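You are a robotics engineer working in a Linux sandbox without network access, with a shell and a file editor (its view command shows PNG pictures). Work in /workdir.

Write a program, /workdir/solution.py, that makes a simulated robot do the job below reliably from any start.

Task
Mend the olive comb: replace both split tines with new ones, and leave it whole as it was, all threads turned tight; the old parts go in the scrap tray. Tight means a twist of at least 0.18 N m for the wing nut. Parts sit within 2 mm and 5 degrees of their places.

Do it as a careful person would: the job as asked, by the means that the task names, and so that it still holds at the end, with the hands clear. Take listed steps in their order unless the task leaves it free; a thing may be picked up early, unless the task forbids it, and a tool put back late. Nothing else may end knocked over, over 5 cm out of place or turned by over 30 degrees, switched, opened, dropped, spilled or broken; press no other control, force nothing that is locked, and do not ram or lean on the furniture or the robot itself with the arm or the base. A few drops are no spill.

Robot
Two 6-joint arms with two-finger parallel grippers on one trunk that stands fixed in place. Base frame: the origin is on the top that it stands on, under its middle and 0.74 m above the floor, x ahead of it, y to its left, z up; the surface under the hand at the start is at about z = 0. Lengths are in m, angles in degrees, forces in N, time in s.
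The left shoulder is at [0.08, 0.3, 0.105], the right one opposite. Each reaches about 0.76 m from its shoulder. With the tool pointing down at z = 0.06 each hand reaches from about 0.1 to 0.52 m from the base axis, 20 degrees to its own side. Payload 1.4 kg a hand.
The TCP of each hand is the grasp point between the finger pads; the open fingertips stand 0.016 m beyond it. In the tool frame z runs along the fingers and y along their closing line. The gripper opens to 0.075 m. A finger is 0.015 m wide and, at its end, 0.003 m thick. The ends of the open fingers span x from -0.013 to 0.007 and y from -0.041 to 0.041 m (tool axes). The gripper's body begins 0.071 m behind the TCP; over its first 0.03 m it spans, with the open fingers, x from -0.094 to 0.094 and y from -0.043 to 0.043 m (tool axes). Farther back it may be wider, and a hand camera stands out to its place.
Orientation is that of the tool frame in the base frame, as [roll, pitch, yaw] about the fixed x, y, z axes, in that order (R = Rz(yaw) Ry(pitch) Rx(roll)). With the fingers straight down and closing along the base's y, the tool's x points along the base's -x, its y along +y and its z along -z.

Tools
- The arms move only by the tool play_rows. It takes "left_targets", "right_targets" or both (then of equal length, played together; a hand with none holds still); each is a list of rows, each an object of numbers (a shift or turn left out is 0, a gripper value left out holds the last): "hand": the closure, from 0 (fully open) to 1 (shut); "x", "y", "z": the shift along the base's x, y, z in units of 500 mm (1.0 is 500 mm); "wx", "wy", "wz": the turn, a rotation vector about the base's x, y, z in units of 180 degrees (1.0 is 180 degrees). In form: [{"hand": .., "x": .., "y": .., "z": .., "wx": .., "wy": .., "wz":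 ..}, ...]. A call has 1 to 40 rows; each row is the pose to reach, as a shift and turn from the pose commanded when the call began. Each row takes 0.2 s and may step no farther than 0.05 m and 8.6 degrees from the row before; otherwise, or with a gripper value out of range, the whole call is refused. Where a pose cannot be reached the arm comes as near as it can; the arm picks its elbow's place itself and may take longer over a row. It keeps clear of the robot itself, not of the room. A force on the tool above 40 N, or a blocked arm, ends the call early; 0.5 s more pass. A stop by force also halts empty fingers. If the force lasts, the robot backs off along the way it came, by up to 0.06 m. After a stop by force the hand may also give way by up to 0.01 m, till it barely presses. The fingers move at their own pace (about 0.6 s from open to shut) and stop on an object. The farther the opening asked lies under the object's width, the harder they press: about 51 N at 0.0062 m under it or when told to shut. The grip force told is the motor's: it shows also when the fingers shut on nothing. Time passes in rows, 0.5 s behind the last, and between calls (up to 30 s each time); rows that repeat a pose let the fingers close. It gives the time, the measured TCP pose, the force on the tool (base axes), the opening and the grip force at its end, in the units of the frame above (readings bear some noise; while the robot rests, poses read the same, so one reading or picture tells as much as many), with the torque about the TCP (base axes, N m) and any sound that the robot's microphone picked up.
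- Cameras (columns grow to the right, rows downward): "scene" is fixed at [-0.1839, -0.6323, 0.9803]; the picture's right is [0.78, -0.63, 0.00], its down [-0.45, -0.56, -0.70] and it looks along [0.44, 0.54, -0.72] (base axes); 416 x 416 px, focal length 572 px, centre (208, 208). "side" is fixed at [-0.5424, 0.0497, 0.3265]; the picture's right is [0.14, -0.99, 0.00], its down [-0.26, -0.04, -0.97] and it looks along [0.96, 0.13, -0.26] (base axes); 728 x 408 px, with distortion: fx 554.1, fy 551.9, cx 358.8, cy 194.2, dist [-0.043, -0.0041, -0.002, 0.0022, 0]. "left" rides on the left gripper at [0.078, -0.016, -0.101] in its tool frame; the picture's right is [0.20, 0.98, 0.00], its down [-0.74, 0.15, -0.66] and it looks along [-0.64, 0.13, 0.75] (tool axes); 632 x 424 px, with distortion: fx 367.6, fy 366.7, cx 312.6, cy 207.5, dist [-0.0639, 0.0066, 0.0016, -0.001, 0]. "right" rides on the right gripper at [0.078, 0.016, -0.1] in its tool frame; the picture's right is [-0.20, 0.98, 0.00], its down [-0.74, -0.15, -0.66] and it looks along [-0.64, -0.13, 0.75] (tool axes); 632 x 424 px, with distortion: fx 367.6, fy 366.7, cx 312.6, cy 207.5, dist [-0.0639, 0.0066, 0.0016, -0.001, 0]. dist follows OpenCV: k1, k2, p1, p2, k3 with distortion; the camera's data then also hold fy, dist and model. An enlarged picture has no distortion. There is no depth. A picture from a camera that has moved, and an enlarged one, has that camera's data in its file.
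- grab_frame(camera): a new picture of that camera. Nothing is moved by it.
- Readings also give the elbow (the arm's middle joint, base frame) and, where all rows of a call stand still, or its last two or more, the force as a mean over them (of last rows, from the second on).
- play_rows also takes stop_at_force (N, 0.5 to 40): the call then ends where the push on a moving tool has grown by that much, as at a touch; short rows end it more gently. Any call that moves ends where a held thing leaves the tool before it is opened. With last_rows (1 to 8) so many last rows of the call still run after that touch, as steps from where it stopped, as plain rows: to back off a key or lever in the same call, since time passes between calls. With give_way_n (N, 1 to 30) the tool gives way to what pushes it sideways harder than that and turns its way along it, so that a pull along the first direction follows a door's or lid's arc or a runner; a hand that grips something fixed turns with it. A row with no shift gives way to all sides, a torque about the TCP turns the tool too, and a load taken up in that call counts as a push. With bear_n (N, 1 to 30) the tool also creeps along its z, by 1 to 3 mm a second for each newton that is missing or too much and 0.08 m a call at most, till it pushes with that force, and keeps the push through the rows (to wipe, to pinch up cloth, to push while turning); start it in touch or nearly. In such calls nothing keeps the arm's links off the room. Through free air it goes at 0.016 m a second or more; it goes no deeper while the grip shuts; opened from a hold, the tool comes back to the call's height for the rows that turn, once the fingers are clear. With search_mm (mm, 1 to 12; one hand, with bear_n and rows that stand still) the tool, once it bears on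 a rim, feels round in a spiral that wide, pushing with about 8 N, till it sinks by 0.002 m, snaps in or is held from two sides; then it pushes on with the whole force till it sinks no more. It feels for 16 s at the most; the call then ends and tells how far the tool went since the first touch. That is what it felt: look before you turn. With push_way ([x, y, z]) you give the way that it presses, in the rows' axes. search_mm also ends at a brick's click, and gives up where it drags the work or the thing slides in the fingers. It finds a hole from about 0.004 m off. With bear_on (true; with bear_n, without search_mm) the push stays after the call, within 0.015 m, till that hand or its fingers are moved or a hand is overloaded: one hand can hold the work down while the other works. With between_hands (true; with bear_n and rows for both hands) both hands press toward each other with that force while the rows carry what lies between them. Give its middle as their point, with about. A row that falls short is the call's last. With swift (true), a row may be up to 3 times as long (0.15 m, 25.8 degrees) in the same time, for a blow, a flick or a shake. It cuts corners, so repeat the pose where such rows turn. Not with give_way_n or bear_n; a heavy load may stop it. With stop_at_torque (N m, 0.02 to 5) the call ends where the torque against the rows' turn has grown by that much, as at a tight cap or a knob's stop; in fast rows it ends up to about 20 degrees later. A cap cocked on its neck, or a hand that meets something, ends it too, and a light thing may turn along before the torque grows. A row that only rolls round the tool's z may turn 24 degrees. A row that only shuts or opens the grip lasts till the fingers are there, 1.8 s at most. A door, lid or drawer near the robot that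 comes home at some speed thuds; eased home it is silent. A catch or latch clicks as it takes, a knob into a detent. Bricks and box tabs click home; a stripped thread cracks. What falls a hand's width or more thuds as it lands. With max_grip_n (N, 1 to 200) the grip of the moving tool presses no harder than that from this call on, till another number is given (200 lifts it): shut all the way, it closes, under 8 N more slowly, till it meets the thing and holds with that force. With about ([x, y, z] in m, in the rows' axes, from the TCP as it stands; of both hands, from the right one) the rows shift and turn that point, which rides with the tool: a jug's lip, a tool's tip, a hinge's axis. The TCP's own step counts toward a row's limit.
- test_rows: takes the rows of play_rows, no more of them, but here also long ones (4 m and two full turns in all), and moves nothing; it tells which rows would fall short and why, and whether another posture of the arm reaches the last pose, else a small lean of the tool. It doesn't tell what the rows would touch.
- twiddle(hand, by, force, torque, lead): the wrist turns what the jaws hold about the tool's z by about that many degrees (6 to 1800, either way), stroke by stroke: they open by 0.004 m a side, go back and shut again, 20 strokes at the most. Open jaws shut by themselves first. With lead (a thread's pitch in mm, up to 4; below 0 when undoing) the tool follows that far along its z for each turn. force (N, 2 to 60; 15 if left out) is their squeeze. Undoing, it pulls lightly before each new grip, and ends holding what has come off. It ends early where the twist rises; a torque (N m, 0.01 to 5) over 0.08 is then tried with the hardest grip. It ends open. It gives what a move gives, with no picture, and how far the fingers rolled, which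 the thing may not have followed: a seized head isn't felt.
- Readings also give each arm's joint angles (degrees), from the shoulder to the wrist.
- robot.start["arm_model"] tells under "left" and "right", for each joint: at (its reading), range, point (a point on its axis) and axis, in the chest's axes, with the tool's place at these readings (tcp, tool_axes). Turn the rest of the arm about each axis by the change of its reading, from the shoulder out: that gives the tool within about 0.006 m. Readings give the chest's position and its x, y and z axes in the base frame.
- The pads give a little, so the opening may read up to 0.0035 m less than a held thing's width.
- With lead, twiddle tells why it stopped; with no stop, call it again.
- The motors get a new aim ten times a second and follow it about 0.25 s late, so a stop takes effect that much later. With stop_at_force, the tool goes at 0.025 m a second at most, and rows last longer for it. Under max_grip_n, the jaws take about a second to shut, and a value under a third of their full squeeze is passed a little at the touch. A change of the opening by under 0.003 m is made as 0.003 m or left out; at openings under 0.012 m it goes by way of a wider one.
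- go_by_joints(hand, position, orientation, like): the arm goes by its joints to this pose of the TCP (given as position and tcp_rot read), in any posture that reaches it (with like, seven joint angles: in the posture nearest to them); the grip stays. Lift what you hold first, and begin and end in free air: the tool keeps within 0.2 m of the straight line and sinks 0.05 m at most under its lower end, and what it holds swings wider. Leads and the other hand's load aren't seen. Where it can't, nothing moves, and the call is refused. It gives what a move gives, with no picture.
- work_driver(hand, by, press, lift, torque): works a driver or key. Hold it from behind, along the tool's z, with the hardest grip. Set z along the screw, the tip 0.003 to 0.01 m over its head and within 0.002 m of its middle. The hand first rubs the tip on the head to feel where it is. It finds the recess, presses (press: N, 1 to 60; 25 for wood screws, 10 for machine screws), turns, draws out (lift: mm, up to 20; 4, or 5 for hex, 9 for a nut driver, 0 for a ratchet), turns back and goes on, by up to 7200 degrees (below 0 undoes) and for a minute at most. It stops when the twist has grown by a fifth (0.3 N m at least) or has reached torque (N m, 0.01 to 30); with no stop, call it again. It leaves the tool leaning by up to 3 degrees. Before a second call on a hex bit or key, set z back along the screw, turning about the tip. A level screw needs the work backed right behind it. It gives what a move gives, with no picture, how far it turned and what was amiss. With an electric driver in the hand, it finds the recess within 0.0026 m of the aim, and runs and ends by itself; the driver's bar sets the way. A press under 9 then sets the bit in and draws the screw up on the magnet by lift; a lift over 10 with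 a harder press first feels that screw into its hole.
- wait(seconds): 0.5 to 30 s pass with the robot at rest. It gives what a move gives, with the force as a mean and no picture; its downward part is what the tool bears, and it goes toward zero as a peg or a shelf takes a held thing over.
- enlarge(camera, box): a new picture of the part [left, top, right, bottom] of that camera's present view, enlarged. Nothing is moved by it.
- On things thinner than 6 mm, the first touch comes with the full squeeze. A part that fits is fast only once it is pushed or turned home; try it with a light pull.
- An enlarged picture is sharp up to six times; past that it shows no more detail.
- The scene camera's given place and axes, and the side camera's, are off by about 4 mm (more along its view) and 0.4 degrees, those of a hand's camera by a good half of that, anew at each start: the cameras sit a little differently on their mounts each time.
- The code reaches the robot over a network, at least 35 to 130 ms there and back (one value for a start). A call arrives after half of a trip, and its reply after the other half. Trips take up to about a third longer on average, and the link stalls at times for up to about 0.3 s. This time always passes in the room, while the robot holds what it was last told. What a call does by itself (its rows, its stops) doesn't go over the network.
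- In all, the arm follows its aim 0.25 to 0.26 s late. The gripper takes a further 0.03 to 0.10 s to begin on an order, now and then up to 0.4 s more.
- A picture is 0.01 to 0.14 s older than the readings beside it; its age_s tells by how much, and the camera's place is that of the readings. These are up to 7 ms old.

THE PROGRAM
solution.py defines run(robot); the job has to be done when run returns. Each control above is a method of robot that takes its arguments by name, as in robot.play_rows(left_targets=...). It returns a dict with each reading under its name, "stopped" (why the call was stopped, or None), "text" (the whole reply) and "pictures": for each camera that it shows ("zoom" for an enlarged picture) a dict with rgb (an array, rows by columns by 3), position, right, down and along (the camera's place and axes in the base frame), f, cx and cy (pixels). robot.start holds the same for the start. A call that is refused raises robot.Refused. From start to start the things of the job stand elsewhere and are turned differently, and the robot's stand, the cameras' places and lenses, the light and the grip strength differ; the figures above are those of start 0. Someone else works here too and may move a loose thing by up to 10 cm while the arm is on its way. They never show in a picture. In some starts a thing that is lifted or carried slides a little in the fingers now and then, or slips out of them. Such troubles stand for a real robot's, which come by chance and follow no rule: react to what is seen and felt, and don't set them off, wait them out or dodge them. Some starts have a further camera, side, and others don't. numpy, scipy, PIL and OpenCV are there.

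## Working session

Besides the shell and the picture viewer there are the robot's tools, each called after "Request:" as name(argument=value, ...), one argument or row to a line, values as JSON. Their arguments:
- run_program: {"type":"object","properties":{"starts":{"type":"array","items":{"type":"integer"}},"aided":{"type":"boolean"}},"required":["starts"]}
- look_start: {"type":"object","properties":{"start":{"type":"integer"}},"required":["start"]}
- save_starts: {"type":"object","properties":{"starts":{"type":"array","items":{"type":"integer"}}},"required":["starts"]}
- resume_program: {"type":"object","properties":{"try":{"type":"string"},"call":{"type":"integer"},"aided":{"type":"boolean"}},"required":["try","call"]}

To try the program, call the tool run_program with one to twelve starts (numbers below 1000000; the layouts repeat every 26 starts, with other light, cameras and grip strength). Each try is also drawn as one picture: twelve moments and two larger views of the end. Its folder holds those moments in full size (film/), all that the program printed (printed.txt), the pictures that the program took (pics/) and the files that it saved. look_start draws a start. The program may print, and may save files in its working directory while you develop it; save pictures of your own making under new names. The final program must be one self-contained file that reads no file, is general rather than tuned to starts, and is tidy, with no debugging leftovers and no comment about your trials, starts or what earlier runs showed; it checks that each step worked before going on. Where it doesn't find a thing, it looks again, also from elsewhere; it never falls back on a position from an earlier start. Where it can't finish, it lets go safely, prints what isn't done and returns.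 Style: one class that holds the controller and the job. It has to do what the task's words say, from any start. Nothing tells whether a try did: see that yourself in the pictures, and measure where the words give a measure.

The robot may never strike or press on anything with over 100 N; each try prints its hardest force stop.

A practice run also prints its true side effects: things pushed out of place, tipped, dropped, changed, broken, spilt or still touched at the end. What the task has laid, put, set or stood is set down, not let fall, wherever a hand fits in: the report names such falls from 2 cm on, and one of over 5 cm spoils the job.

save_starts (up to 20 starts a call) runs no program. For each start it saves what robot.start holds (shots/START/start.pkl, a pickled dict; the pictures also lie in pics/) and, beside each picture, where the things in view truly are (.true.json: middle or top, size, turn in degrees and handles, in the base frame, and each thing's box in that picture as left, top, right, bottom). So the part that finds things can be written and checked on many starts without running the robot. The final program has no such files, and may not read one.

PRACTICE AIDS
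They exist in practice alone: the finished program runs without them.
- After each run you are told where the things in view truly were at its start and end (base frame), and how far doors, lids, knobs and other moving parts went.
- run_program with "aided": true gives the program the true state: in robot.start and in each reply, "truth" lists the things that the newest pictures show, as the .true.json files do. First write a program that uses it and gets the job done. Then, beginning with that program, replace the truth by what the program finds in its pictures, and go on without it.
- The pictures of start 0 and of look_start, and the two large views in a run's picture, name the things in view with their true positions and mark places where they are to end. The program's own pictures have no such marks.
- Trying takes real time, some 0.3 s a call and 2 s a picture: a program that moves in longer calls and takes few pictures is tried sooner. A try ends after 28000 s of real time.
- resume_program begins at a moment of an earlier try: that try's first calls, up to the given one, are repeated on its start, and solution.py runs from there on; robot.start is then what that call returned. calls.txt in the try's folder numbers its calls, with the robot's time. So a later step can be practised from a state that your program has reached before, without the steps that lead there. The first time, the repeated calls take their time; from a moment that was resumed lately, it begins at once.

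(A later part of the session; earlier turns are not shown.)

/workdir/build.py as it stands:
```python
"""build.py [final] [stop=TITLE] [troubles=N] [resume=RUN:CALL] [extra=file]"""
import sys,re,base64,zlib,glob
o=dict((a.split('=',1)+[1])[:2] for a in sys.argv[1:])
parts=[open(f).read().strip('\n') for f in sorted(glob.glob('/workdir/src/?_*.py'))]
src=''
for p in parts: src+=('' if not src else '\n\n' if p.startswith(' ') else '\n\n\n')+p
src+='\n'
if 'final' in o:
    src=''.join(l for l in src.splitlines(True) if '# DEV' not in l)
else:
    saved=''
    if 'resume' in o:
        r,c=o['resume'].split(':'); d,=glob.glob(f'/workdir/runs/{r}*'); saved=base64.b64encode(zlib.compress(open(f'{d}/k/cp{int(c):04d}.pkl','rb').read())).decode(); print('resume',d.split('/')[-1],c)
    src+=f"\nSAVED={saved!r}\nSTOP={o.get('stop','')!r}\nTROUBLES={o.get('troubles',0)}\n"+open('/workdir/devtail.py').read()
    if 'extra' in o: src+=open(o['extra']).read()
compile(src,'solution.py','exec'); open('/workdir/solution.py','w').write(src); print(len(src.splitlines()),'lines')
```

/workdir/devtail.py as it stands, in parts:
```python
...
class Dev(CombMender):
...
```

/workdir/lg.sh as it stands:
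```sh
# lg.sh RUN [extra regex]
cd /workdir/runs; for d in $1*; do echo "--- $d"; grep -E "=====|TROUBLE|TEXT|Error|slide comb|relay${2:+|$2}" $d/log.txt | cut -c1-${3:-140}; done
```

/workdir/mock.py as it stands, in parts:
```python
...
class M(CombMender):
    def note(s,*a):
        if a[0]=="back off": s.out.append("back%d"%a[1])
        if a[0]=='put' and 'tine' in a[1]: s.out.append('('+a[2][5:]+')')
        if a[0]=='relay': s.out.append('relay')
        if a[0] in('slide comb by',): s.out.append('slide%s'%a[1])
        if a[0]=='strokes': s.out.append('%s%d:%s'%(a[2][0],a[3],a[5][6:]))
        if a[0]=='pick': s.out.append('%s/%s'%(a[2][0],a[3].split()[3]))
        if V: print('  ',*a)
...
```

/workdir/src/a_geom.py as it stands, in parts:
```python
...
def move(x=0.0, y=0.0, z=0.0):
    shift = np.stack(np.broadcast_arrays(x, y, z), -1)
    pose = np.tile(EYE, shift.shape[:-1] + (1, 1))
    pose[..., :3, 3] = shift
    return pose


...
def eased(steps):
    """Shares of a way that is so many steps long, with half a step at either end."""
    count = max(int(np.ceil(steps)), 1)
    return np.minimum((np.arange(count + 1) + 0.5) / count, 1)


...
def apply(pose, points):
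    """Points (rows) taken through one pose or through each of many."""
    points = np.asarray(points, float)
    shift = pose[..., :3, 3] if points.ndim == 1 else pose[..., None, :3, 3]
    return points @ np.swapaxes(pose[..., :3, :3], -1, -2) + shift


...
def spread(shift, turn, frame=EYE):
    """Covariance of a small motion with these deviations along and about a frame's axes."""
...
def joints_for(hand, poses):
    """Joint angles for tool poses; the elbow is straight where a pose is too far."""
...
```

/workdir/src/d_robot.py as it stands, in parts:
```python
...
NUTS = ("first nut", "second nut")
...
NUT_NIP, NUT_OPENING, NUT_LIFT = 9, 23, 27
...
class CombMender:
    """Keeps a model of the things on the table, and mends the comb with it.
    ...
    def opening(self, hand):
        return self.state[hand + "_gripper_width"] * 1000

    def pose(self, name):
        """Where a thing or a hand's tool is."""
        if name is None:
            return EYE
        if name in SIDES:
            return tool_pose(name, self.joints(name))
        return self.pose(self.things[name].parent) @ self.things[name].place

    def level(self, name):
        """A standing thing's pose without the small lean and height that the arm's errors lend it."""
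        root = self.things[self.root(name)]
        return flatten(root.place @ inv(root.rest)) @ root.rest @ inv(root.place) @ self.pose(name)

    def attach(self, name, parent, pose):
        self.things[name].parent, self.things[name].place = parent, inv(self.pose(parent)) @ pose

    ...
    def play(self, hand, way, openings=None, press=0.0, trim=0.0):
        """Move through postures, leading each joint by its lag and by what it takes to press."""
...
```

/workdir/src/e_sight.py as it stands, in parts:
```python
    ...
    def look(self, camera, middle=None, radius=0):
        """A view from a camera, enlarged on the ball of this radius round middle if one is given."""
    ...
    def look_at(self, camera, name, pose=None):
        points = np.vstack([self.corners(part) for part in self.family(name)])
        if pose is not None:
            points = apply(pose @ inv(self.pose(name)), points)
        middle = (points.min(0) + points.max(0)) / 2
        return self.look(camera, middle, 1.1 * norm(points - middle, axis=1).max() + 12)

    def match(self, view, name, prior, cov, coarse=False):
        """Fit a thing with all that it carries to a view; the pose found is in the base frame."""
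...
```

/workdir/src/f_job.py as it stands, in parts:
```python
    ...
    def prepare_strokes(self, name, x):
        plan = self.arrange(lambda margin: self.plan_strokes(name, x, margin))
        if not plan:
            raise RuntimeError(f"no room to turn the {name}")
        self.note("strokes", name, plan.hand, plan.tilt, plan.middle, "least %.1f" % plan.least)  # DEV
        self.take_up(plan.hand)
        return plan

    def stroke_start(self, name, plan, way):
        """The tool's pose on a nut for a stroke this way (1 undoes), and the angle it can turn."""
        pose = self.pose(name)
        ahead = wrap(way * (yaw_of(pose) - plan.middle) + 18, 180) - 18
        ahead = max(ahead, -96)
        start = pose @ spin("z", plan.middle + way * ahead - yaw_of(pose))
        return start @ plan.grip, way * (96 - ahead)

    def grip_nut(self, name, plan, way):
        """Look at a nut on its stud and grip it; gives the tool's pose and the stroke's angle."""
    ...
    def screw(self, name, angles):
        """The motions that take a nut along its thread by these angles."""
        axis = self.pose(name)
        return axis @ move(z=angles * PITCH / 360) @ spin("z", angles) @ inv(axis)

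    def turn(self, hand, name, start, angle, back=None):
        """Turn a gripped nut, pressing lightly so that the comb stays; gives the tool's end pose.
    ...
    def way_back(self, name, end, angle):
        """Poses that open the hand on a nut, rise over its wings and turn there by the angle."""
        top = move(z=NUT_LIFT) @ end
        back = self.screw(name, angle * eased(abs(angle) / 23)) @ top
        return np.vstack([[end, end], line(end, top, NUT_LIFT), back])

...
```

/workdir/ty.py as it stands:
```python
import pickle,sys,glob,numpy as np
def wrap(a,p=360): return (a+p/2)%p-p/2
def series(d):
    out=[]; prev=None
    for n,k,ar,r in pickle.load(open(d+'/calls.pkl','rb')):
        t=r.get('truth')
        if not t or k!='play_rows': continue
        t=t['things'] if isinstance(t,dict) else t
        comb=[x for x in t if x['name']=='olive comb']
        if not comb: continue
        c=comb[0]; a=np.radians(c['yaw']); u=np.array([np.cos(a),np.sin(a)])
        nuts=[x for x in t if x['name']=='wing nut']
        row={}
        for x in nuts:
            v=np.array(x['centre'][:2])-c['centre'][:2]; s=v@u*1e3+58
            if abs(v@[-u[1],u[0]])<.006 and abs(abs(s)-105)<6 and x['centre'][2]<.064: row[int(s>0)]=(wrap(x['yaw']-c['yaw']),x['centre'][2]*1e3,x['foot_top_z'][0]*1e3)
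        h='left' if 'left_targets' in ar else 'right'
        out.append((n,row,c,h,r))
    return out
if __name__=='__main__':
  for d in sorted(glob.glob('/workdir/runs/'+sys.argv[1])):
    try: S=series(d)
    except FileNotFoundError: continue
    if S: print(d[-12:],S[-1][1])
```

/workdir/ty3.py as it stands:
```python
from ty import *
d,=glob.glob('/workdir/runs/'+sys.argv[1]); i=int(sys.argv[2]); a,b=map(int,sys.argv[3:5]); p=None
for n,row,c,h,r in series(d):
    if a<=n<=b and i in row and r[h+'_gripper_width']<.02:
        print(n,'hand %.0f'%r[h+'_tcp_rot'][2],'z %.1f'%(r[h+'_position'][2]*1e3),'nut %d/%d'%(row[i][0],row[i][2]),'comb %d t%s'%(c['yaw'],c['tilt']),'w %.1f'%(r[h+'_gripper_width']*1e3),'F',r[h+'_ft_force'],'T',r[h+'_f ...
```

```bash
cd /workdir && cat > x3.py <<'E'

def truth_(s, name):
    t = s.robot.last["truth"]; t = t["things"] if isinstance(t, dict) else t
    c = [x for x in t if x["name"] == "olive comb"][0]; p = s.pose(name)[:2, 3] / 1000
    n = min([x for x in t if x["name"] == "wing nut"], key=lambda x: norm(x["centre"][:2] - p))
    return wrap(n["yaw"] - c["yaw"]), c["yaw"]
OPT = dict(up=0, skew=0)
def stroke_start_(s, name, plan, way):
    start, angle = CombMender.stroke_start(s, name, plan, way)
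    k = OPT["skew"] * way
    return move(z=OPT["up"]) @ s.screw(name, k) @ start, angle - k
Dev.stroke_start = stroke_start_
def probe(s, name, way, total, step, press, up=3, skew=15):
    plan = s.prepare_strokes(name, s.things[name].place[0, 3]); hand = plan.hand
    OPT.update(up=up, skew=skew)
    start, angle = s.grip_nut(name, plan, way)
    OPT.update(up=0, skew=0)
    s.play(hand, joints_for(hand, np.array([start] * 3)), press=press * eased(2))
    n0, c0 = truth_(s, name); z0 = s.pose(hand)[2, 3]; out = []; turned = 0; stop = False
    while abs(turned) < min(total, abs(angle) + 10):
        turned += way * step
        s.play(hand, joints_for(hand, s.screw(name, np.array([turned])) @ start), press=press)
        n, c = truth_(s, name)
        out.append("%d:%d,%d,%.2f,%.1f" % (abs(turned), way * wrap(n - n0), way * wrap(c - c0), -way * s.state[hand + "_ft_torque"][2], s.pose(hand)[2, 3] - z0))
        if abs(wrap(c - c0)) > 3: stop = True; break
    view = s.look(hand, apply(s.pose(hand), [0, 0, 10]), 45); k = s.robot.n
    f = s.match(s.look_at(hand, "comb"), "comb", s.level("comb"), spread((4, 4, 5), (1.5, 1.5, 3)), True)
    tip = apply(inv(f.pose) @ s.pose(hand), [(-3.4, 0, 15.3), (6.7, 0, 15.3)])[:, 2].min()
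    s.note("PROBE", name, way, "from", n0, "pic", k, "tip z %.1f" % tip, "w %.1f" % s.opening(hand), *out)
    end = s.screw(name, turned - way * 3) @ start
    s.play(hand, joints_for(hand, np.array([end] * 3)), press=np.linspace(press, 0, 3))
    s.attach(name, "comb", s.screw(name, wrap(n - n0)) @ s.pose(name))
    s.play(hand, joints_for(hand, s.way_back(name, end, 0)), NUT_OPENING)
    return stop
def loosen(s, name):
    plan = s.prepare_strokes(name, s.things[name].place[0, 3])
    for _ in range(2):
        start, angle = s.grip_nut(name, plan, 1); s.turn(plan.hand, name, start, angle, 0)
def until(s, name, up, skew):
    for _ in range(6):
        if probe(s, name, -1, 200, 5, 22, up, skew): return
def steps_(s):
    yield "find the parts", s.survey
    yield "set the comb within reach", s.set_comb_to_hand
    a, b = NUTS
    yield "p1", probe, s, a, -1, 60, 2, 25
    yield "p2", probe, s, a, 1, 40, 2, 25
    yield "p3", probe, s, b, 1, 40, 2, 25
    yield "l1", loosen, s, b
    yield "l2", loosen, s, a
    yield "t1", until, s, a, 3, 15
    yield "t2", until, s, b, 3, 15
    yield "t3", until, s, a, 3, 15
    yield "t4", until, s, b, 3, 15
    yield "t5", until, s, a, -1, 0
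    yield "t6", until, s, b, 3, 15
    yield "p4", probe, s, b, 1, 40, 2, 25
    yield "p5", probe, s, a, 1, 40, 2, 25
Dev.steps = steps_
E
python3 build.py troubles=3 extra=x3.py
```

```text
2147 lines
```

Request:
run_program(
  starts=[55,61],
  aided=true,
)

```text
start 55: the program ran to its end; ended at 463 s after 501 calls; force stops 0; side effects: none; picture: runs/033_start55/film.png
truly, at the start (base frame, m): olive comb middle [0.321, 0.122, 0.026], turned -159.0 degrees; tine middle [0.43, 0.165, 0.058], turned -159.0 degrees; tine middle [0.523, 0.346, 0.054], turned -135.0 degrees; tine middle [0.386, 0.147, 0.058], turned -159.0 degrees; tine middle [0.363, 0.138, 0.058], turned -159.0 degrees; tine middle [0.488, 0.311, 0.054], turned -135.0 degrees; tine middle [0.319, 0.121, 0.058], turned -159.0 degrees; keeper bar middle [0.375, 0.143, 0.036], turned -159.0 degrees; wing nut middle [0.472, 0.181, 0.053], turned -159.0 degrees; wing nut middle [0.277, 0.104, 0.053], turned -159.0 degrees; split tine middle [0.408, 0.156, 0.058], turned -159.0 degrees; split tine middle [0.341, 0.13, 0.058], turned -159.0 degrees; scrap tray top [0.142, -0.107, 0.004], turned -134.0 degrees; scrap tray middle [0.142, -0.107, 0.014], turned -134.0 degrees; leaflet middle [0.545, -0.081, 0.133], turned -130.0 degrees
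truly, at the end (base frame, m): olive comb middle [0.314, 0.156, 0.026], turned 178.0 degrees; tine middle [0.432, 0.153, 0.058], turned 178.0 degrees; tine middle [0.523, 0.346, 0.054], turned -135.0 degrees; tine middle [0.384, 0.154, 0.058], turned 178.0 degrees; tine middle [0.36, 0.155, 0.058], turned 178.0 degrees; tine middle [0.488, 0.311, 0.054], turned -135.0 degrees; tine middle [0.312, 0.157, 0.058], turned 178.0 degrees; keeper bar middle [0.372, 0.155, 0.036], turned 178.0 degrees; wing nut middle [0.477, 0.151, 0.053], turned -74.0 degrees; wing nut middle [0.267, 0.158, 0.053], turned -100.0 degrees; split tine middle [0.408, 0.153, 0.058], turned 178.0 degrees; split tine middle [0.336, 0.156, 0.058], turned 178.0 degrees; scrap tray top [0.142, -0.107, 0.004], turned -134.0 degrees; scrap tray middle [0.142, -0.107, 0.014], turned -134.0 degrees; leaflet middle [0.545, -0.081, 0.133], turned -130.0 degrees
Trouble: cannot get over the second nut
The comb is mended.

start 61: the program ran to its end; ended at 466 s after 496 calls; force stops 0; side effects: none; picture: runs/033_start61/film.png
truly, at the start (base frame, m): olive comb middle [0.318, 0.173, 0.026], turned -164.0 degrees; tine middle [0.431, 0.206, 0.058], turned -164.0 degrees; tine middle [0.594, 0.417, 0.054], turned -135.0 degrees; tine middle [0.385, 0.192, 0.058], turned -164.0 degrees; tine middle [0.362, 0.186, 0.058], turned -164.0 degrees; tine middle [0.559, 0.382, 0.054], turned -135.0 degrees; tine middle [0.316, 0.172, 0.058], turned -164.0 degrees; keeper bar middle [0.374, 0.189, 0.036], turned -164.0 degrees; wing nut middle [0.475, 0.219, 0.053], turned -164.0 degrees; wing nut middle [0.273, 0.159, 0.053], turned -164.0 degrees; split tine middle [0.408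, 0.199, 0.058], turned -164.0 degrees; split tine middle [0.339, 0.179, 0.058], turned -164.0 degrees; scrap tray top [0.208, -0.138, 0.004], turned -173.0 degrees; scrap tray middle [0.208, -0.138, 0.014], turned -173.0 degrees; leaflet middle [0.684, 0.036, 0.133], turned -137.0 degrees
truly, at the end (base frame, m): olive comb middle [0.314, 0.214, 0.026], turned 167.0 degrees; tine middle [0.43, 0.189, 0.058], turned 167.0 degrees; tine middle [0.594, 0.417, 0.054], turned -135.0 degrees; tine middle [0.383, 0.199, 0.058], turned 167.0 degrees; tine middle [0.359, 0.204, 0.058], turned 167.0 degrees; tine middle [0.559, 0.382, 0.054], turned -135.0 degrees; tine middle [0.312, 0.215, 0.058], turned 167.0 degrees; keeper bar middle [0.371, 0.202, 0.036], turned 167.0 degrees; wing nut middle [0.473, 0.178, 0.053], turned -81.0 degrees; wing nut middle [0.269, 0.224, 0.053], turned -89.0 degrees; split tine middle [0.406, 0.194, 0.058], turned 167.0 degrees; split tine middle [0.336, 0.21, 0.058], turned 168.0 degrees; scrap tray top [0.208, -0.138, 0.004], turned -173.0 degrees; scrap tray middle [0.208, -0.138, 0.014], turned -173.0 degrees
The comb is mended.
```

```bash
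cd /workdir
for s in 55 61; do echo "== $s"; grep -aE "PROBE|TROUBLE|=====" runs/033_start$s/log.txt | sed -E 's/ cpu [0-9]+//' | tr '\n' '|' | sed -E 's/\|[0-9]+ [0-9]+ =====/\n/g' | cut -c1-1100; echo; done
```

```text
== 55
0 0 ===== find the parts
 set the comb within reach
 p1|62 49 PROBE first nut -1 from 4.0 pic 61 tip z 46.3 w 15.1 2:1,0,0.02,0.4 4:3,0,0.07,0.4 6:5,0,0.06,0.4 8:7,0,0.07,0.4 10:9,0,0.12,0.5 12:11,0,0.09,0.4 14:13,0,0.08,0.4 16:14,0,0.14,0.5 18:16,0,0.21,0.4 20:18,0,0.17,0.4 22:19,0,0.16,0.3 24:21,1,0.24,0.3 26:22,1,0.17,0.3 28:24,1,0.25,0.3 30:25,2,0.21,0.0 32:26,2,0.33,0.0 34:29,2,0.36,-0.0 36:30,2,0.47,-0.0 38:31,3,0.35,-0.0 40:32,4,0.40,-0.0
 p2|95 75 PROBE first nut 1 from -28.0 pic 94 tip z 48.6 w 15.1 2:0,0,-0.08,-0.0 4:0,0,0.12,-0.0 6:0,0,0.32,-0.4 8:1,1,0.33,-0.2 10:3,1,0.35,-0.2 12:5,1,0.27,-0.2 14:7,1,0.27,-0.3 16:9,1,0.29,-0.3 18:11,1,0.24,-0.4 20:14,1,0.15,-0.5 22:16,1,0.11,-1.2 24:18,1,0.13,-0.4 26:20,1,0.11,-0.6 28:22,1,0.08,-0.6 30:25,1,0.12,-0.6 32:26,1,0.10,-1.1 34:29,1,0.08,-1.6 36:31,1,0.04,-0.7 38:33,1,0.03,-1.5 40:35,1,0.07,-0.7
 p3|119 96 PROBE second nut 1 from -5.0 pic 118 tip z 47.2 w 14.9 2:1,0,0.05,0.9 4:3,0,0.10,1.2 6:5,0,0.06,0.9 8:6,0,0.07,1.2 10:8,0,0.06,0.8 12:10,0,0.06,1.7 14:12,0,0.06,1.9 16:14,0,0.11,0.6 18:16,0,0.07,2.5 20:18,0,0.05,2.0 22:20,0,0.06,1.6 24:22,0,0.09,2.5 26:24,0,0.04,1.7
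 l1
 l2
 t1|200 186 PROBE first nut -1 from -106.0 pic 199 tip z 48.1 w 15.1 5:4,0,0.02,0.2 10:9,0,0.07,0.4 15:14,0,0.09,0.5 20:19,0,0.07,0.4 25:24,0,0.08,0.4 30:29,0,0.08,0.3 35:34,0,0.05,0.1 40:39,0,0.06,0.2 45:44,0,0.05,0.3 50:49,0,0.07,0.5 55:54,0,0.10,0.3 60:59,0,0.04,0.5 65:64,0,0.08,0.4 70:69,0,0.04,0.4 75:74,0,0.10,0.5 80:79,0,0.08,0.5 85:84,0,0.05,0.4 90:89,0,0.07,0.5 95:94,0,0.05,0.3 100:99,0,0.03,0.3 105:104,0,0.04,0.2 110:108,0,0.07,0.2 115:114,0,0.11,0.1 120:119,0,0.02,0.3 125:124,0,0.09,0.1 130:129,0,0.09,0.1 135:134,0,0.09,0.1 140:139,0,0.07,0.0 145:144,0,0.08,-0.0 150:149,0,0.04,-0.2 155:154,0,0.07,-0.2 160:159,0,0.09,-0.1 165:164,0,0.05,-0.2 170:169,0,0.04,-0.2 175:174,0,0.09,-0.2 180:179,0,0.09,-0.2 185:-176,0,0.10,-0.3|248 226 PROBE first nut -1 from 77.0 pic 247 tip z 47.0 w 15.1 5:4,0,0.03,-0.2 10:9,0,0.06,-0.2 15:14,0,0.08,-0.3 20:19,0,0.07,-0.3 25:24,0,0.09,-0.5 30:29,0,0.12,-0.4 35:34,0,0.11,-0.4 40:39,0,0.08,-0.4 45:44,0,0.06,-0.3 50:49,0,0.03,-0.3 55:54,0,0.06,-0.3 60:59,0,0.08,-0.2 65:63,0,0.07,-0.2 70:69,0,0.10,-0.3 75:74,0,0.05,-0.3 80:79,0,0.10,-0.5 85:84,0,0.07
 t2|312 281 PROBE second nut -1 from 29.0 pic 311 tip z 45.5 w 14.9 5:-1,0,0.09,-0.4 10:3,0,0.13,-0.6 15:8,0,0.12,-0.6 20:13,0,0.12,-0.5 25:18,0,0.16,-0.6 30:23,0,0.11,-0.6 35:28,0,0.12,-0.9 40:33,0,0.16,-0.7 45:37,0,0.10,-0.7 50:43,0,0.16,-1.0 55:47,0,0.14,-1.0 60:53,0,0.17,-0.9 65:57,0,0.14,-0.9 70:63,0,0.16,-1.0 75:68,0,0.16,-1.0 80:73,0,0.20,-1.0 85:78,0,0.08,-1.1 90:82,0,0.14,-1.0 95:87,0,0.17,-1.1 100:93,0,0.16,-1.0 105:98,0,0.13,-1.0 110:102,0,0.26,-1.0 115:107,0,0.20,-1.3 120:112,0,0.18,-1.2 125:117,0,0.18,-1.2 130:123,0,0.20,-1.2 135:127,0,0.21,-0.9 140:132,0,0.16,-1.0 145:137,0,0.18,-1.2 150:142,0,0.22,-1.2 155:147,0,0.23,-1.2 160:152,0,0.20,-1.0 165:157,0,0.20,-1.3 170:161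,0,0.21,-1.1 175:166,0,0.19,-1.1 180:171,0,0.27,-1.0|349 313 PROBE second nut -1 from -141.0 pic 348 tip z 46.5 w 14.9 5:2,0,0.24,-0.2 10:7,0,0.19,-0.2 15:11,0,0.24,-0.1 20:16,0,0.33,-0.0 25:21,0,0.25,-0.0 30:26,0,0.28,-0.2 35:31,0,0.31,-0.1 40:35,0,0.27,-0.1 45:40,0,0.30,-0.5 50:45,0,0.24,-0.5 55:51,0,0.33,-0.6 60:56,0,0.33,-0.3 65:61,0,0.26,-0.3 70:65,0,0.32,-0.4 75:70,0,0.31,-0.6 80:75,0,0.30,-0.6 85:8
 t3|364 328 PROBE first nut -1 from -108.0 pic 363 tip z 47.4 w 14.9 5:0,0,0.04,-0.7 10:0,1,0.40,-0.9 15:0,5,0.42,-0.7
 t4|387 350 PROBE second nut -1 from 104.0 pic 386 tip z 44.6 w 15.1 5:0,0,0.08,-0.4 10:0,0,0.28,-0.4 15:4,0,0.39,-0.8 20:7,2,0.37,-0.7 25:11,3,0.40,-0.8 30:15,3,0.40,-0.8 35:21,3,0.47,-0.7 40:24,4,0.43,-0.7
 t5|435 391 PROBE first nut -1 from -108.0 pic 434 tip z 42.9 w 15.4 5:0,0,0.17,-0.6 10:1,0,0.09,-1.1 15:3,0,0.05,-1.0 20:3,0,0.13,-1.3 25:7,0,0.19,-1.0 30:11,0,0.15,-1.1 35:16,0,0.18,-1.1 40:21,0,0.16,-1.0 45:25,0,0.14,-1.1 50:30,0,0.18,-1.1 55:36,0,0.24,-0.9 60:40,0,0.16,-0.8 65:45,0,0.18,-0.8 70:50,0,0.22,-0.7 75:55,0,0.23,-0.7 80:60,0,0.26,-0.6 85:65,0,0.21,-0.7 90:70,0,0.24,-0.6 95:75,0,0.27,-0.8 100:79,0,0.25,-0.8 105:85,0,0.25,-0.7 110:89,0,0.33,-0.8 115:95,0,0.28,-0.9 120:100,0,0.27,-1.0 125:103,1,0.34,-1.2 130:108,1,0.32,-1.0 135:113,1,0.35,-1.1 140:118,1,0.35,-1.0 145:124,1,0.32,-1.3 150:128,1,0.38,-1.3 155:133,1,0.45,-1.4 160:138,1,0.32,-1.4 165:143,1,0.32,-1.5 170:145,3,0.59,-1.5 175:145,7,0.81,-1.7
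 t6|447 409 TROUBLE RuntimeError: cannot get over the second nut ['insist', 'until', 'probe', 'grip_nut']|459 418 PROBE second nut -1 from 81.0 pic 458 tip z 44.9 w 14.9 5:0,0,0.00,-0.3 10:0,0,0.45,-0.5 15:0,4,0.47,-0.8
 p4|479 437 PROBE second nut 1 from 80.0 pic 478 tip z 47.4 w 15.1 2:0,0,-0.11,1.4 4:0,0,-0.06,0.2 6:0,0,0.07,1.1 8:1,0,0.08,1.2 10:1,0,0.33,0.6 12:1,0,0.36,0.8 14:2,1,0.47,0.5 16:1,3,0.48,1.1 18:1,5,0.49,0.8
 p5|498 455 PROBE first nut 1 from 107.0 pic 497 tip z 46.0 w 15.1 2:0,0,-0.01,0.0 4:0,0,0.14,0.2 6:0,0,0.21,0.1 8:1,0,0.39,0.1 10:0,2,0.36,0.1 12:1,3,0.50,-0.3 14:1,5,0.40,-0.2
 end|

== 61
0 0 ===== find the parts
 set the comb within reach
 p1|58 49 PROBE first nut -1 from 0.0 pic 57 tip z 47.4 w 15.1 2:0,0,-0.03,-0.3 4:0,0,-0.02,-0.6 6:0,0,0.12,-0.7 8:1,0,0.19,-0.7 10:3,0,0.19,-0.7 12:5,0,0.22,-0.7 14:6,1,0.23,-0.5 16:8,1,0.24,-1.0 18:9,2,0.20,-0.8 20:10,2,0.30,-1.0 22:12,2,0.29,-0.9 24:13,2,0.41,-0.8 26:14,3,0.34,-0.7 28:16,3,0.41,-1.6 30:17,3,0.43,-1.5 32:19,3,0.58,-0.8 34:21,3,0.57,-0.9 36:22,4,0.60,-0.9
 p2|91 76 PROBE first nut 1 from -22.0 pic 90 tip z 47.6 w 15.1 2:0,0,-0.04,0.5 4:0,0,0.02,0.5 6:0,0,0.33,0.3 8:1,0,0.50,0.2 10:2,1,0.32,0.4 12:3,1,0.40,0.2 14:4,2,0.43,0.2 16:7,2,0.38,0.3 18:9,2,0.33,0.2 20:11,2,0.26,0.2 22:13,2,0.25,0.1 24:15,2,0.21,0.3 26:18,2,0.20,-0.3 28:20,2,0.14,0.3 30:22,2,0.17,0.3 32:24,2,0.16,0.2 34:27,2,0.13,0.1 36:29,2,0.09,-0.0 38:31,2,0.11,-0.8 40:33,2,0.11,-0.0
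 p3|125 106 PROBE second nut 1 from 0.0 pic 124 tip z 45.0 w 14.9 2:-1,0,-0.02,0.8 4:-1,0,0.01,0.7 6:0,0,0.15,1.8 8:1,0,0.11,-0.3 10:3,0,-0.00,1.6 12:5,0,0.14,0.0 14:7,0,0.09,-0.1 16:9,0,0.06,1.3 18:11,0,0.08,0.2 20:13,0,0.09,0.3 22:14,0,0.07,1.6 24:16,0,0.13,-0.5 26:18,0,0.09,1.2 28:20,0,0.06,-0.1 30:23,0,0.06,1.1 32:24,0,0.11,1.7 34:26,0,0.08,0.1 36:28,0,0.09,1.2 38:31,0,0.11,1.2 40:32,0,0.08,1.7
 l1
 l2
 t1|205 196 PROBE first nut -1 from -104.0 pic 204 tip z 46.4 w 15.1 5:3,0,0.01,0.2 10:8,0,0.04,-0.0 15:12,0,0.06,-0.0 20:17,0,0.12,0.0 25:22,0,0.09,0.1 30:27,0,0.04,0.1 35:32,0,0.06,0.2 40:36,0,0.07,0.0 45:41,0,0.04,-0.1 50:46,0,0.10,0.1 55:51,0,0.10,0.1 60:56,0,0.06,0.3 65:61,0,0.04,0.4 70:66,0,0.07,0.4 75:71,0,0.10,-0.1 80:75,0,0.05,-0.0 85:81,0,0.09,0.4 90:86,0,0.06,0.3 95:90,0,0.07,0.3 100:95,0,0.08,0.1 105:100,0,0.05,0.0 110:105,0,0.05,-0.0 115:110,0,0.06,-0.1 120:115,0,0.07,-0.2 125:120,0,0.03,-0.1 130:126,0,0.10,0.0 135:131,0,0.08,-0.2 140:136,0,0.12,-0.3 145:140,0,0.07,-0.4 150:145,0,0.05,-0.3 155:150,0,0.12,-0.3 160:155,0,0.05,-0.3 165:160,0,0.04,-0.2 170:166,0,0.09,-0.4 175:170,0,0.04,-0.3 180:175,0,0.07,-0.3 185:-179,0,0.08,-0.8 190:-175,0,0.05,-0.8|255 239 PROBE first nut -1 from 74.0 pic 254 tip z 47.4 w 15.2 5:1,0,0.08,-0.1 10:6,0,0.04,-0.0 15:11,0,0.06,-0.2 20:16,0,0.12,-0.3 25:21,0,0.06,-0.4 30:26,0,0.07,-0.4 35:31,0,0.12,-0.5 40:36,0,0.11,-0.3 45:41,0,0.04,-0.2 50:46,0,0.06,-0.4 55:51,0,0.01,-0.2 60:56,0,0.10,-0.1 65:61,0,0.05,-0.3 70:66,0,0.11,-0.2 75:71,0,0.09,-0.
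 t2|316 294 PROBE second nut -1 from 46.0 pic 315 tip z 46.2 w 14.9 5:1,0,0.05,0.0 10:5,0,0.12,-0.1 15:10,0,0.09,-0.2 20:14,0,0.09,-0.4 25:19,0,0.10,-0.1 30:24,0,0.10,-0.2 35:29,0,0.13,-0.1 40:34,0,0.13,-0.2 45:39,0,0.14,-1.1 50:44,0,0.16,-2.0 55:48,0,0.12,-0.5 60:53,0,0.08,-0.4 65:58,0,0.19,-0.5 70:63,0,0.20,-0.5 75:68,0,0.20,-0.5 80:73,0,0.18,-0.6 85:78,0,0.12,-0.5 90:83,0,0.16,-1.0 95:88,0,0.12,-1.0 100:93,0,0.15,-2.2 105:98,0,0.15,-1.9 110:103,0,0.20,-1.0 115:108,0,0.20,-1.4 120:112,0,0.13,-1.3 125:118,0,0.16,-2.2 130:122,0,0.15,-1.2 135:127,1,0.22,-1.8 140:131,1,0.16,-1.4 145:136,1,0.19,-0.9 150:142,1,0.18,-1.1 155:146,1,0.21,-1.1 160:151,1,0.24,-1.8 165:156,1,0.18,-1.3 170:161,1,0.29,-1.2 175:166,1,0.17,-1.3 180:170,1,0.23,-1.3 185:175,1,0.24,-1.2|347 322 PROBE second nut -1 from -129.0 pic 346 tip z 47.4 w 15.0 5:0,0,0.07,-0.0 10:2,0,0.21,-0.1 15:7,0,0.22,0.0 20:12,0,0.36,-0.0 25:16,0,0.23,-0.2 30:21,1,0.25,-0.7 35:25,1,0.31,-1.0 40:30,1,0.30,-0.8 45:35,1,0.32,-0.9 50:40,1,0.30,-1.2 55:45,1,0.31,-0.5 60:50,1,0.39,-0.5 65:54,1,0.39,-0.8 70:60,1,0.28,-0.9 75:65,1,0.35,-1.0 80:69
 t3|361 336 PROBE first nut -1 from -103.0 pic 360 tip z 48.6 w 15.1 5:0,0,0.16,-0.3 10:0,3,0.42,-0.4 15:1,7,0.41,-0.2
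 t4|387 360 PROBE second nut -1 from 145.0 pic 386 tip z 45.4 w 15.1 5:0,0,0.07,-0.7 10:0,0,0.30,-0.5 15:4,0,0.33,-1.4 20:9,0,0.43,-1.5 25:13,0,0.34,-1.4 30:17,1,0.42,-1.4 35:21,2,0.34,-1.2 40:26,3,0.38,-0.5 45:30,3,0.50,-0.7 50:35,3,0.43,-0.4 55:40,3,0.29,-0.8 60:44,4,0.41,-0.4
 t5|435 401 PROBE first nut -1 from -103.0 pic 434 tip z 43.2 w 15.3 5:1,0,0.16,-0.4 10:6,0,0.17,-0.4 15:10,0,0.19,-0.4 20:14,0,0.16,-0.3 25:19,0,0.19,-0.5 30:23,0,0.15,-0.5 35:27,0,0.20,-0.4 40:30,0,0.19,-0.4 45:33,0,0.22,-0.4 50:35,0,0.23,-0.4 55:36,0,0.22,-0.5 60:40,0,0.22,-0.4 65:45,0,0.26,-0.5 70:50,0,0.27,-0.2 75:55,0,0.28,-0.2 80:59,0,0.26,-0.3 85:64,0,0.37,-0.2 90:69,0,0.33,-0.1 95:74,0,0.33,-0.4 100:79,0,0.31,-0.3 105:84,0,0.30,-0.4 110:89,0,0.31,-0.4 115:94,0,0.33,-0.5 120:99,0,0.36,-0.4 125:104,0,0.40,-0.6 130:109,0,0.36,-0.6 135:114,0,0.41,-0.6 140:119,0,0.37,-0.7 145:124,0,0.45,-0.7 150:129,0,0.43,-0.7 155:134,0,0.40,-0.8 160:139,0,0.37,-0.9 165:144,0,0.35,-0.8 170:146,2,0.61,-1.1 175:146,7,0.60,-0.7
 t6|450 418 PROBE second nut -1 from 102.0 pic 449 tip z 47.9 w 15.0 5:1,2,0.43,0.4 10:0,7,0.57,-0.5
 p4|474 440 PROBE second nut 1 from 101.0 pic 473 tip z 45.5 w 15.1 2:0,0,0.01,0.6 4:0,0,0.07,0.5 6:0,0,0.06,0.5 8:0,0,0.23,-0.1 10:1,0,0.43,0.2 12:1,0,0.62,0.2 14:2,1,0.78,-1.2 16:2,2,0.69,-1.2 18:3,4,0.58,-0.4
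 p5|493 458 PROBE first nut 1 from 112.0 pic 492 tip z 45.9 w 15.0 2:0,0,-0.06,0.2 4:0,0,0.05,0.2 6:0,0,0.15,0.1 8:0,0,0.30,0.2 10:0,1,0.36,0.2 12:0,3,0.49,0.2 14:0,4,0.49,0.4
 end|
```

```bash
cd /workdir
cat oor.py; python3 oor.py 032_start54 | head -12 | cut -c1-260; python3 oor.py 032_start62 | head -4 | cut -c1-260; python3 - <<'E'
import pickle
s=pickle.load(open('/workdir/shots/0/start.pkl','rb'))
m=s['arm_model']['left']
print([j['range'] for j in (m['joints'] if isinstance(m,dict) else m)])
E
grep -a offsets runs/032_start*/log.txt | grep "offsets 5" | cut -c1-120
```

```text
import pickle,sys,glob,numpy as np
for d in sorted(glob.glob(f'/workdir/runs/{sys.argv[1]}*')):
  for n,k,a,r in pickle.load(open(d+'/calls.pkl','rb')):
    t=r.get('text','')
    if 'out of reach' in t:
        h='left' if 'left_targets' in a else 'right'; print(d[-7:],n,h,len(a.get(h+'_targets',[])),np.round(r[h+'_joint angles']),t[t.index('out of reach')+46:].split('\n')[0][:150])
start54 164 right 28 [ 33.  40.   0.  60.  87.  74. -99.] : row 19 (row 19: joint 4 at its end (1 is at the shoulder); short by 0.004 m and 0.0 degrees)
start54 167 right 3 [ 33.  40.   0.  60.  88.  74. -98.] : row 2 (row 2: joint 4 at its end (1 is at the shoulder); short by 0.01 m and 0.0 degrees)
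start54 170 right 3 [ 33.  40.   0.  60.  88.  74. -98.] : row 2 (row 2: joint 4 at its end (1 is at the shoulder); short by 0.009 m and 0.0 degrees)
start54 173 right 3 [ 34.  40.   0.  60.  88.  74. -98.] : row 2 (row 2: joint 4 at its end (1 is at the shoulder); short by 0.009 m and 0.0 degrees)
start54 176 right 3 [ 34.  40.   0.  61.  88.  74. -98.] : row 2 (row 2: joint 4 at its end (1 is at the shoulder); short by 0.009 m and 0.0 degrees)
start54 179 right 3 [ 34.  40.   0.  61.  88.  74. -98.] : row 2 (row 2: joint 4 at its end (1 is at the shoulder); short by 0.009 m and 0.0 degrees)
start54 182 right 3 [ 34.  40.   0.  61.  88.  74. -98.] : row 2 (row 2: joint 4 at its end (1 is at the shoulder); short by 0.009 m and 0.0 degrees)
start54 185 right 3 [ 34.  40.   0.  61.  88.  74. -98.] : row 2 (row 2: joint 4 at its end (1 is at the shoulder); short by 0.009 m and 0.0 degrees)
start54 188 right 3 [ 34.  40.   0.  61.  88.  75. -98.] : row 2 (row 2: joint 4 at its end (1 is at the shoulder); short by 0.01 m and 0.0 degrees)
start62 121 left 2 [  3.  45.   0.  49.  88.  85. -82.] : row 2 (row 2: joint 4 at its end (1 is at the shoulder); short by 0.005 m and 1.0 degrees)
start62 124 left 2 [  3.  45.   0.  49.  88.  86. -82.] : row 2 (row 2: joint 4 at its end (1 is at the shoulder); short by 0.005 m and 0.0 degrees)
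start62 127 left 2 [  3.  45.   0.  49.  88.  86. -82.] : row 2 (row 2: joint 4 at its end (1 is at the shoulder); short by 0.005 m and 0.0 degrees)
start62 130 left 2 [  3.  45.   0.  50.  88.  86. -82.] : row 2 (row 2: joint 4 at its end (1 is at the shoulder); short by 0.005 m and 0.0 degrees)
runs/032_start52/log.txt:27 23 offsets 5 [ 0.   -0.15 -0.24 -2.51  1.64 -0.38] cost 15.7 2.5
runs/032_start54/log.txt:26 22 offsets 5 [ 0.    0.52 -0.17 -1.72  1.2   0.65] cost 10.4 2.2
runs/032_start54/log.txt:144 212 offsets 5 [-0.    0.14 -0.08 -3.72  1.48 -0.49] cost 22.9 4.7
runs/032_start55/log.txt:30 23 offsets 5 [-0.   -0.21  0.28  0.06  1.7  -0.69] cost 6.2 1.1
runs/032_start60/log.txt:26 25 offsets 5 [-0.   -0.52  0.22 -2.23 -0.53 -2.19] cost 6.8 1.2
runs/032_start61/log.txt:25 21 offsets 5 [-0.    0.36 -0.45  0.16 -1.16  5.18] cost 6.4 2.6
runs/032_start62/log.txt:25 22 offsets 5 [-0.    0.12 -0.63 -2.05 -1.48 -0.38] cost 8.7 1.7
runs/032_start64/log.txt:25 22 offsets 5 [ 0.   -0.01  0.32  0.63  0.08  0.24] cost 9.3 1.7
runs/032_start71/log.txt:27 29 offsets 5 [-0.    1.76  0.51  3.44  0.93 -4.01] cost 73.4 6.7
runs/032_start71/log.txt:132 207 offsets 5 [ 0.   -0.16  0.07 -1.7   0.37  5.85] cost 8.4 2.9Traceback (most recent call last):
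  File "<stdin>", line 4, in <module>
KeyError: 'joints'
```

```bash
cd /workdir && bash lg.sh 032_start71 "strokes|pick|put " 170 | tail -60
```

```text
--- 032_start71
0 0 ===== find the parts cpu 0
29 34 ===== set the comb within reach cpu 10
29 34 ===== take off the first nut cpu 11
29 34 strokes first nut right 6 -84.0 least 2.4
110 178 put first nut lean 0 cost 1.0
117 188 ===== take off the second nut cpu 16
117 188 strokes second nut left 6 126.0 least 8.0
205 343 put second nut lean 0 cost 0.6
212 352 ===== take off the bar cpu 26
212 352 pick bar right cost 13.2 rank 1
221 366 put bar lean 0 cost 4.6
230 376 ===== scrap split tine 5 cpu 28
230 376 pick tine 5 right cost 5.3 rank 0
237 388 put tine 5 lean 73 cost 1.7
248 401 ===== scrap split tine 2 cpu 33
248 401 pick tine 2 right cost 7.5 rank 0
258 418 put tine 2 lean 83 cost 1.6
269 430 ===== fit the first spare cpu 38
269 430 pick first spare left cost 5.8 rank 0
282 445 put first spare lean 0 cost 0.0
286 447 TROUBLE RuntimeError: the comb is not where it was ['insist', 'fit', 'bring', 'approach', 'see', 'lose']
299 457 put first spare lean 0 cost 0.0
347 503 ===== fit the second spare cpu 45
347 503 pick second spare left cost 5.9 rank 1
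357 515 put second spare lean 0 cost 0.0
394 548 ===== fit the bar cpu 48
394 548 slide comb by [-13.  -9.   0.]
402 559 TROUBLE RuntimeError: no way to carry the bar ['insist', 'fit', 'pick']
404 562 slide comb by [ 0.  0. -6.]
415 578 pick bar left cost 6.7 rank 1
419 584 TROUBLE RuntimeError: the bar is not where it was ['insist', 'fit', 'pick', 'approach', 'see', 'lose']
426 592 pick bar left cost 6.7 rank 1
435 603 TEXT stopped in row 5 (left hand): the held thing left the tool; the commanded pose is now the measured one time_s: 603.3 | left_position: [0.2912, 0.032, 0.0563]
435 603 TROUBLE RuntimeError: the left arm fell short: stopped in row 5 (left hand): the held thing left the tool; the commanded pose is now the measured one ['insist', '
444 613 pick bar left cost 6.7 rank 1
451 622 put bar lean 0 cost 0.0
471 644 ===== run down the first nut cpu 55
471 644 strokes first nut right 6 -84.0 least 1.4
472 648 pick first nut right cost 2.6 rank 0
482 656 TROUBLE RuntimeError: the right hand cannot get into place ['insist', 'fit_nut', 'start_thread', 'pick', 'approach']
484 659 strokes first nut right 6 -84.0 least 1.4
484 659 pick first nut right cost 2.6 rank 0
509 680 TROUBLE RuntimeError: the right hand cannot get into place ['insist', 'fit_nut', 'start_thread', 'approach']
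511 683 TROUBLE RuntimeError: no room to turn the first nut ['insist', 'fit_nut', 'start_thread', 'prepare_strokes']
513 685 put first nut lean 0 cost 1.0
523 694 TROUBLE RuntimeError: the right hand cannot get into place ['insist', 'recover', 'lay_down', 'bring', 'approach']
525 697 TROUBLE RuntimeError: no room to turn the first nut ['insist', 'fit_nut', 'start_thread', 'prepare_strokes']
525 697 ===== end
```

```bash
cd /workdir && python3 - <<'E'
import pickle
s=pickle.load(open('/workdir/shots/0/start.pkl','rb'))
print(str(s['arm_model']['left'])[:900])
E
sed -n '1,200p' runs/032_start71/log.txt | grep -aE "^([0-9]|1[0-9]|2[0-9]) " | cut -c1-150 | grep -v spot | head -40; grep -aE "^(47[0-9]|48[0-9]|49[0-9]|50[0-9]) " runs/032_start71/log.txt | cut -c1-130
```

```text
{'at': [0.53, 25.36, 0.01, 75.29, 81.23, 89.71, 0.52], 'range': [[-148.0, 173.0], [-88.0, 118.0], [0.0, 0.0], [2.0, 175.0], [-88.0, 88.0], [2.0, 178.0], [-118.0, 118.0]], 'point': [[0.06, 0.3, -0.0409], [0.08, 0.2998, 0.0], [0.08, 0.2998, 0.0], [0.1931, 0.2987, 0.2386], [0.4449, 0.2964, 0.2523], [0.482, 0.2961, 0.177], [0.4414, 0.2963, 0.143]], 'axis': [[0.0, 0.0, -1.0], [0.0092, 1.0, 0.0], [0.0, 0.0, 0.0], [0.0092, 1.0, 0.0], [0.0092, 1.0, 0.0], [0.9994, -0.0092, -0.0328], [0.0328, 0.0048, 0.9995]], 'slides': [False, False, False, False, False, False, False], 'tcp': [0.3931, 0.2957, 0.0135], 'tool_axes': [[-0.9995, 0.0002, 0.0328], [0.0, 1.0, -0.0048], [-0.0328, -0.0048, -0.9995]]}
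0 0 ===== find the parts cpu 0
2 0 match scene leaflet q 0.75 n 129 [ 2.8  9.3 -0.1 -0.1 -0.1 -5.1] False
3 0 match scene comb q 0.75 n 589 [ 0.4  0.8 -0.2  0.1  0.1 -0. ] False
4 0 match scene block q 0.76 n 427 [-3.9  3.5 -0.3 -0.   0.   3.6] False
5 0 match scene block q 0.77 n 428 [ 3.3 -3.4 -0.3  0.1 -0.   0.8] False
7 0 match side tray q 0.64 n 270 [-6.2  6.1 -0.2 -0.5 -0.3  0.9] False
8 0 match side tray q 0.65 n 267 [ 6.2 -7.2 -0.2  0.5  0.3  0.7] False
9 0 match side tray q 0.30 n 268 [ 4.3 -3.6  0.   0.   0.   4.3] False
9 0 back off 3 9.60007615627842
15 12 fingers q 0.55 [-0.95  2.07  0.69 -0.01  0.04  0.04]
16 12 match right comb q 0.70 n 537 [11.8  1.1 -3.9  0.8 -1.8 -0.4] True
16 12 match right comb q 0.70 n 537 [-4.   5.2 -3.9  0.8 -1.8 -1. ] False
16 12 match right comb q 0.70 n 537 [ 0.  0. -0.  0. -0. -0.] False
16 12 offsets 1 [-0.    0.35  0.33  0.64  0.61  0.56] cost 0.2 0.3
18 17 fingers q 0.61 [-0.54  1.89  0.34 -0.11 -0.1   0.17]
19 17 match right comb q 0.78 n 509 [-13.   -5.4   0.1  -1.1   0.1  -0.4] True
19 17 match right comb q 0.78 n 509 [-0. -0.  0. -0. -0.  0.] False
19 17 offsets 2 [-0.    0.64  0.6   3.39  0.12 -3.74] cost 25.7 5.2
21 23 fingers q 0.61 [-0.57  1.95  0.31 -0.1  -0.09  0.14]
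22 23 match right comb q 0.74 n 639 [-8.4  4.6  7.3  0.8  1.6 -0.2] True
22 23 match right comb q 0.74 n 640 [-0. -0.  0. -0.  0.  0.] False
22 23 offsets 3 [ 0.    0.87  1.29  3.42  0.72 -4.32] cost 29.7 4.6
24 26 fingers q 0.62 [-0.56  1.99  0.3  -0.08 -0.09  0.13]
25 26 match right comb q 0.73 n 629 [ 7.5 10.7  0.6  0.4  0.1 -0.8] True
25 26 match right comb q 0.73 n 631 [-0.   0.  -0.1 -0.   0.   0. ] False
25 26 offsets 4 [-0.    1.37  0.86  3.38  0.83 -4.07] cost 60.6 6.8
27 29 match right comb q 0.72 n 705 [ 2.3  7.2  0.5  0.3  0.1 -0. ] True
27 29 match right comb q 0.72 n 705 [ 0. -0. -0. -0. -0. -0.] False
27 29 offsets 5 [-0.    1.76  0.51  3.44  0.93 -4.01] cost 73.4 6.7
29 34 match right leaflet q 0.73 n 120 [-5.8 -7.6 -1.9 -0.6  0.2  0.3] False
29 34 orange [('tine 1', 50, 0.9), ('tine 2', 51, 0.0), ('tine 3', 51, 0.88), ('tine 4', 52, 0.89), ('tine 5', 53, 0.0), ('tine 6', 58, 0.9)]
29 34 ===== set the comb within reach cpu 10
29 34 ===== take off the first nut cpu 11
29 34 strokes first nut right 6 -84.0 least 2.4
470 644 match left comb q 0.79 n 490 [ 0.5  0.1  1.5 -0.2 -0.3 -0.1] False
471 644 match left bar q 0.84 n 117 [ 0.1  0.  -0.3 -0.2 -0.1  0.1] False
471 644 ===== run down the first nut cpu 55
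471 644 strokes first nut right 6 -84.0 least 1.4
472 648 pick first nut right cost 2.6 rank 0
474 651 match right first nut q 0.68 n 257 [-0.8 -1.5 -1.  -0.6 -0.5  0.3] False
476 652 match right first nut q 0.67 n 255 [ 0.1  0.2 -1.1 -0.8 -0.5 -0. ] False
478 654 match right first nut q 0.67 n 257 [-0.1  0.6 -1.  -0.7 -0.5 -0.2] False
480 655 match right first nut q 0.67 n 257 [-0.1  0.4 -1.2 -0.7 -0.5 -0. ] False
482 656 match right first nut q 0.67 n 261 [-0.  -0.2 -1.1 -0.7 -0.6 -0. ] False
482 656 TROUBLE RuntimeError: the right hand cannot get into place ['insist', 'fit_nut', 'start_thread', 'pick', 'approach']
484 659 strokes first nut right 6 -84.0 least 1.4
484 659 pick first nut right cost 2.6 rank 0
486 661 match right first nut q 0.68 n 256 [ 0.2 -0.5 -1.4 -0.9 -0.5  0. ] False
492 667 closed on first nut 16.0
494 669 closed on first nut 16.0
496 672 match right first nut q 0.57 n 175 [ 0.3  0.5 -0.2 -0.5  0.9  0.2] False
496 672 match right first nut q 0.59 n 171 [ 0.9  0.5  0.2 -0.4 -0.9  0. ] True
496 672 match right first nut q 0.38 n 153 [ 1.3 -0.7 -0.5  2.8 -0.9 13.1] False
496 672 match right first nut q 0.35 n 141 [-0.2  0.1 -0.5  2.3  0.3  4.6] False
496 672 match right first nut q 0.56 n 165 [  0.2   0.5  -0.4  -0.5   1.2 -11.6] False
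496 672 match right first nut q 0.32 n 145 [ 0.7  0.2 -0.1 -0.6 -0.2 -6. ] False
497 672 match right comb q 0.22 n 495 [-1.6 -5.9 -2.5 -1.  -0.  -5.6] False
497 672 match right comb q 0.69 n 520 [-10.   -6.8  -6.5  -0.7   1.3  -6.3] True
499 674 match right first nut q 0.57 n 171 [-0.2  0.1 -0.2  0.1  0.2  0.1] False
499 674 match right first nut q 0.56 n 174 [-0.8  0.1 -0.6  0.   2.   0.2] True
499 674 match right first nut q 0.25 n 130 [-0.1  0.1 -0.1  0.7 -1.3  3.5] False
499 674 match right first nut q 0.50 n 168 [-0.2  0.4 -0.1  3.2  0.3  8.6] False
499 674 match right first nut q 0.45 n 149 [ 0.   0.1  0.  -1.5  1.8 -8.2] False
499 674 match right first nut q 0.28 n 144 [-0.1  0.  -0.1 -0.2 -0.  -4.6] False
500 674 match right comb q 0.68 n 493 [-6.6  2.9 -7.  -0.9  1.2 -1.6] False
502 676 match right first nut q 0.57 n 171 [-0.1  0.  -0.1  0.   0.1 -0. ] False
502 676 match right first nut q 0.57 n 174 [-0.7  0.  -0.6 -0.1  1.8  0.1] True
502 676 match right first nut q 0.24 n 129 [ 0.1  0.1 -0.   0.6 -1.4  3.4] False
502 676 match right first nut q 0.48 n 171 [-0.1  0.4 -0.1  3.1  0.1  8.5] False
502 676 match right first nut q 0.40 n 185 [ 1.1  0.3  0.7 -2.3  2.2 -3.5] False
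502 676 match right first nut q 0.28 n 144 [-0.1  0.  -0.1  0.1 -0.7 -5.9] False
503 676 match right comb q 0.68 n 490 [-5.3  3.5 -6.8 -0.7  1.3 -1.2] False
505 678 match right first nut q 0.58 n 169 [-0.1 -0.  -0.1 -0.1 -0.   0. ] False
505 678 match right first nut q 0.57 n 174 [-0.8  0.  -0.6 -0.2  1.7  0.1] True
505 678 match right first nut q 0.26 n 130 [-0.   0.  -0.1  0.7 -1.5  3.4] False
505 678 match right first nut q 0.51 n 169 [-0.1  0.4 -0.   3.  -0.   8.5] False
505 678 match right first nut q 0.42 n 174 [ 1.1  0.3  0.6 -1.9  1.7 -4.3] False
505 678 match right first nut q 0.27 n 148 [-0.2 -0.  -0.1 -0.2  0.5 -5.7] False
506 678 match right comb q 0.69 n 491 [-6.9  3.5 -6.8 -0.8  1.3 -1.6] False
508 680 match right first nut q 0.60 n 169 [-0.1 -0.  -0.1 -0.1  0.2  0. ] False
508 680 match right first nut q 0.58 n 174 [-0.7 -0.  -0.5 -0.2  1.8  0.1] True
508 680 match right first nut q 0.26 n 129 [-0.   0.  -0.1  0.6 -1.4  3.5] False
508 680 match right first nut q 0.49 n 168 [-0.1  0.3 -0.   2.8  0.3  8.4] False
508 680 match right first nut q 0.39 n 175 [ 1.2  0.2  0.6 -2.3  1.2 -4.4] False
508 680 match right first nut q 0.28 n 143 [-0.2 -0.  -0.1 -0.3  0.  -4. ] False
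509 680 match right comb q 0.25 n 498 [-7.2  5.8 -1.4 -0.3  0.8  1.3] False
509 680 match right comb q 0.69 n 611 [-31.4   4.9  -6.5  -0.8   1.2  -1.5] True
509 680 TROUBLE RuntimeError: the right hand cannot get into place ['insist', 'fit_nut', 'start_thread', 'approach']
```

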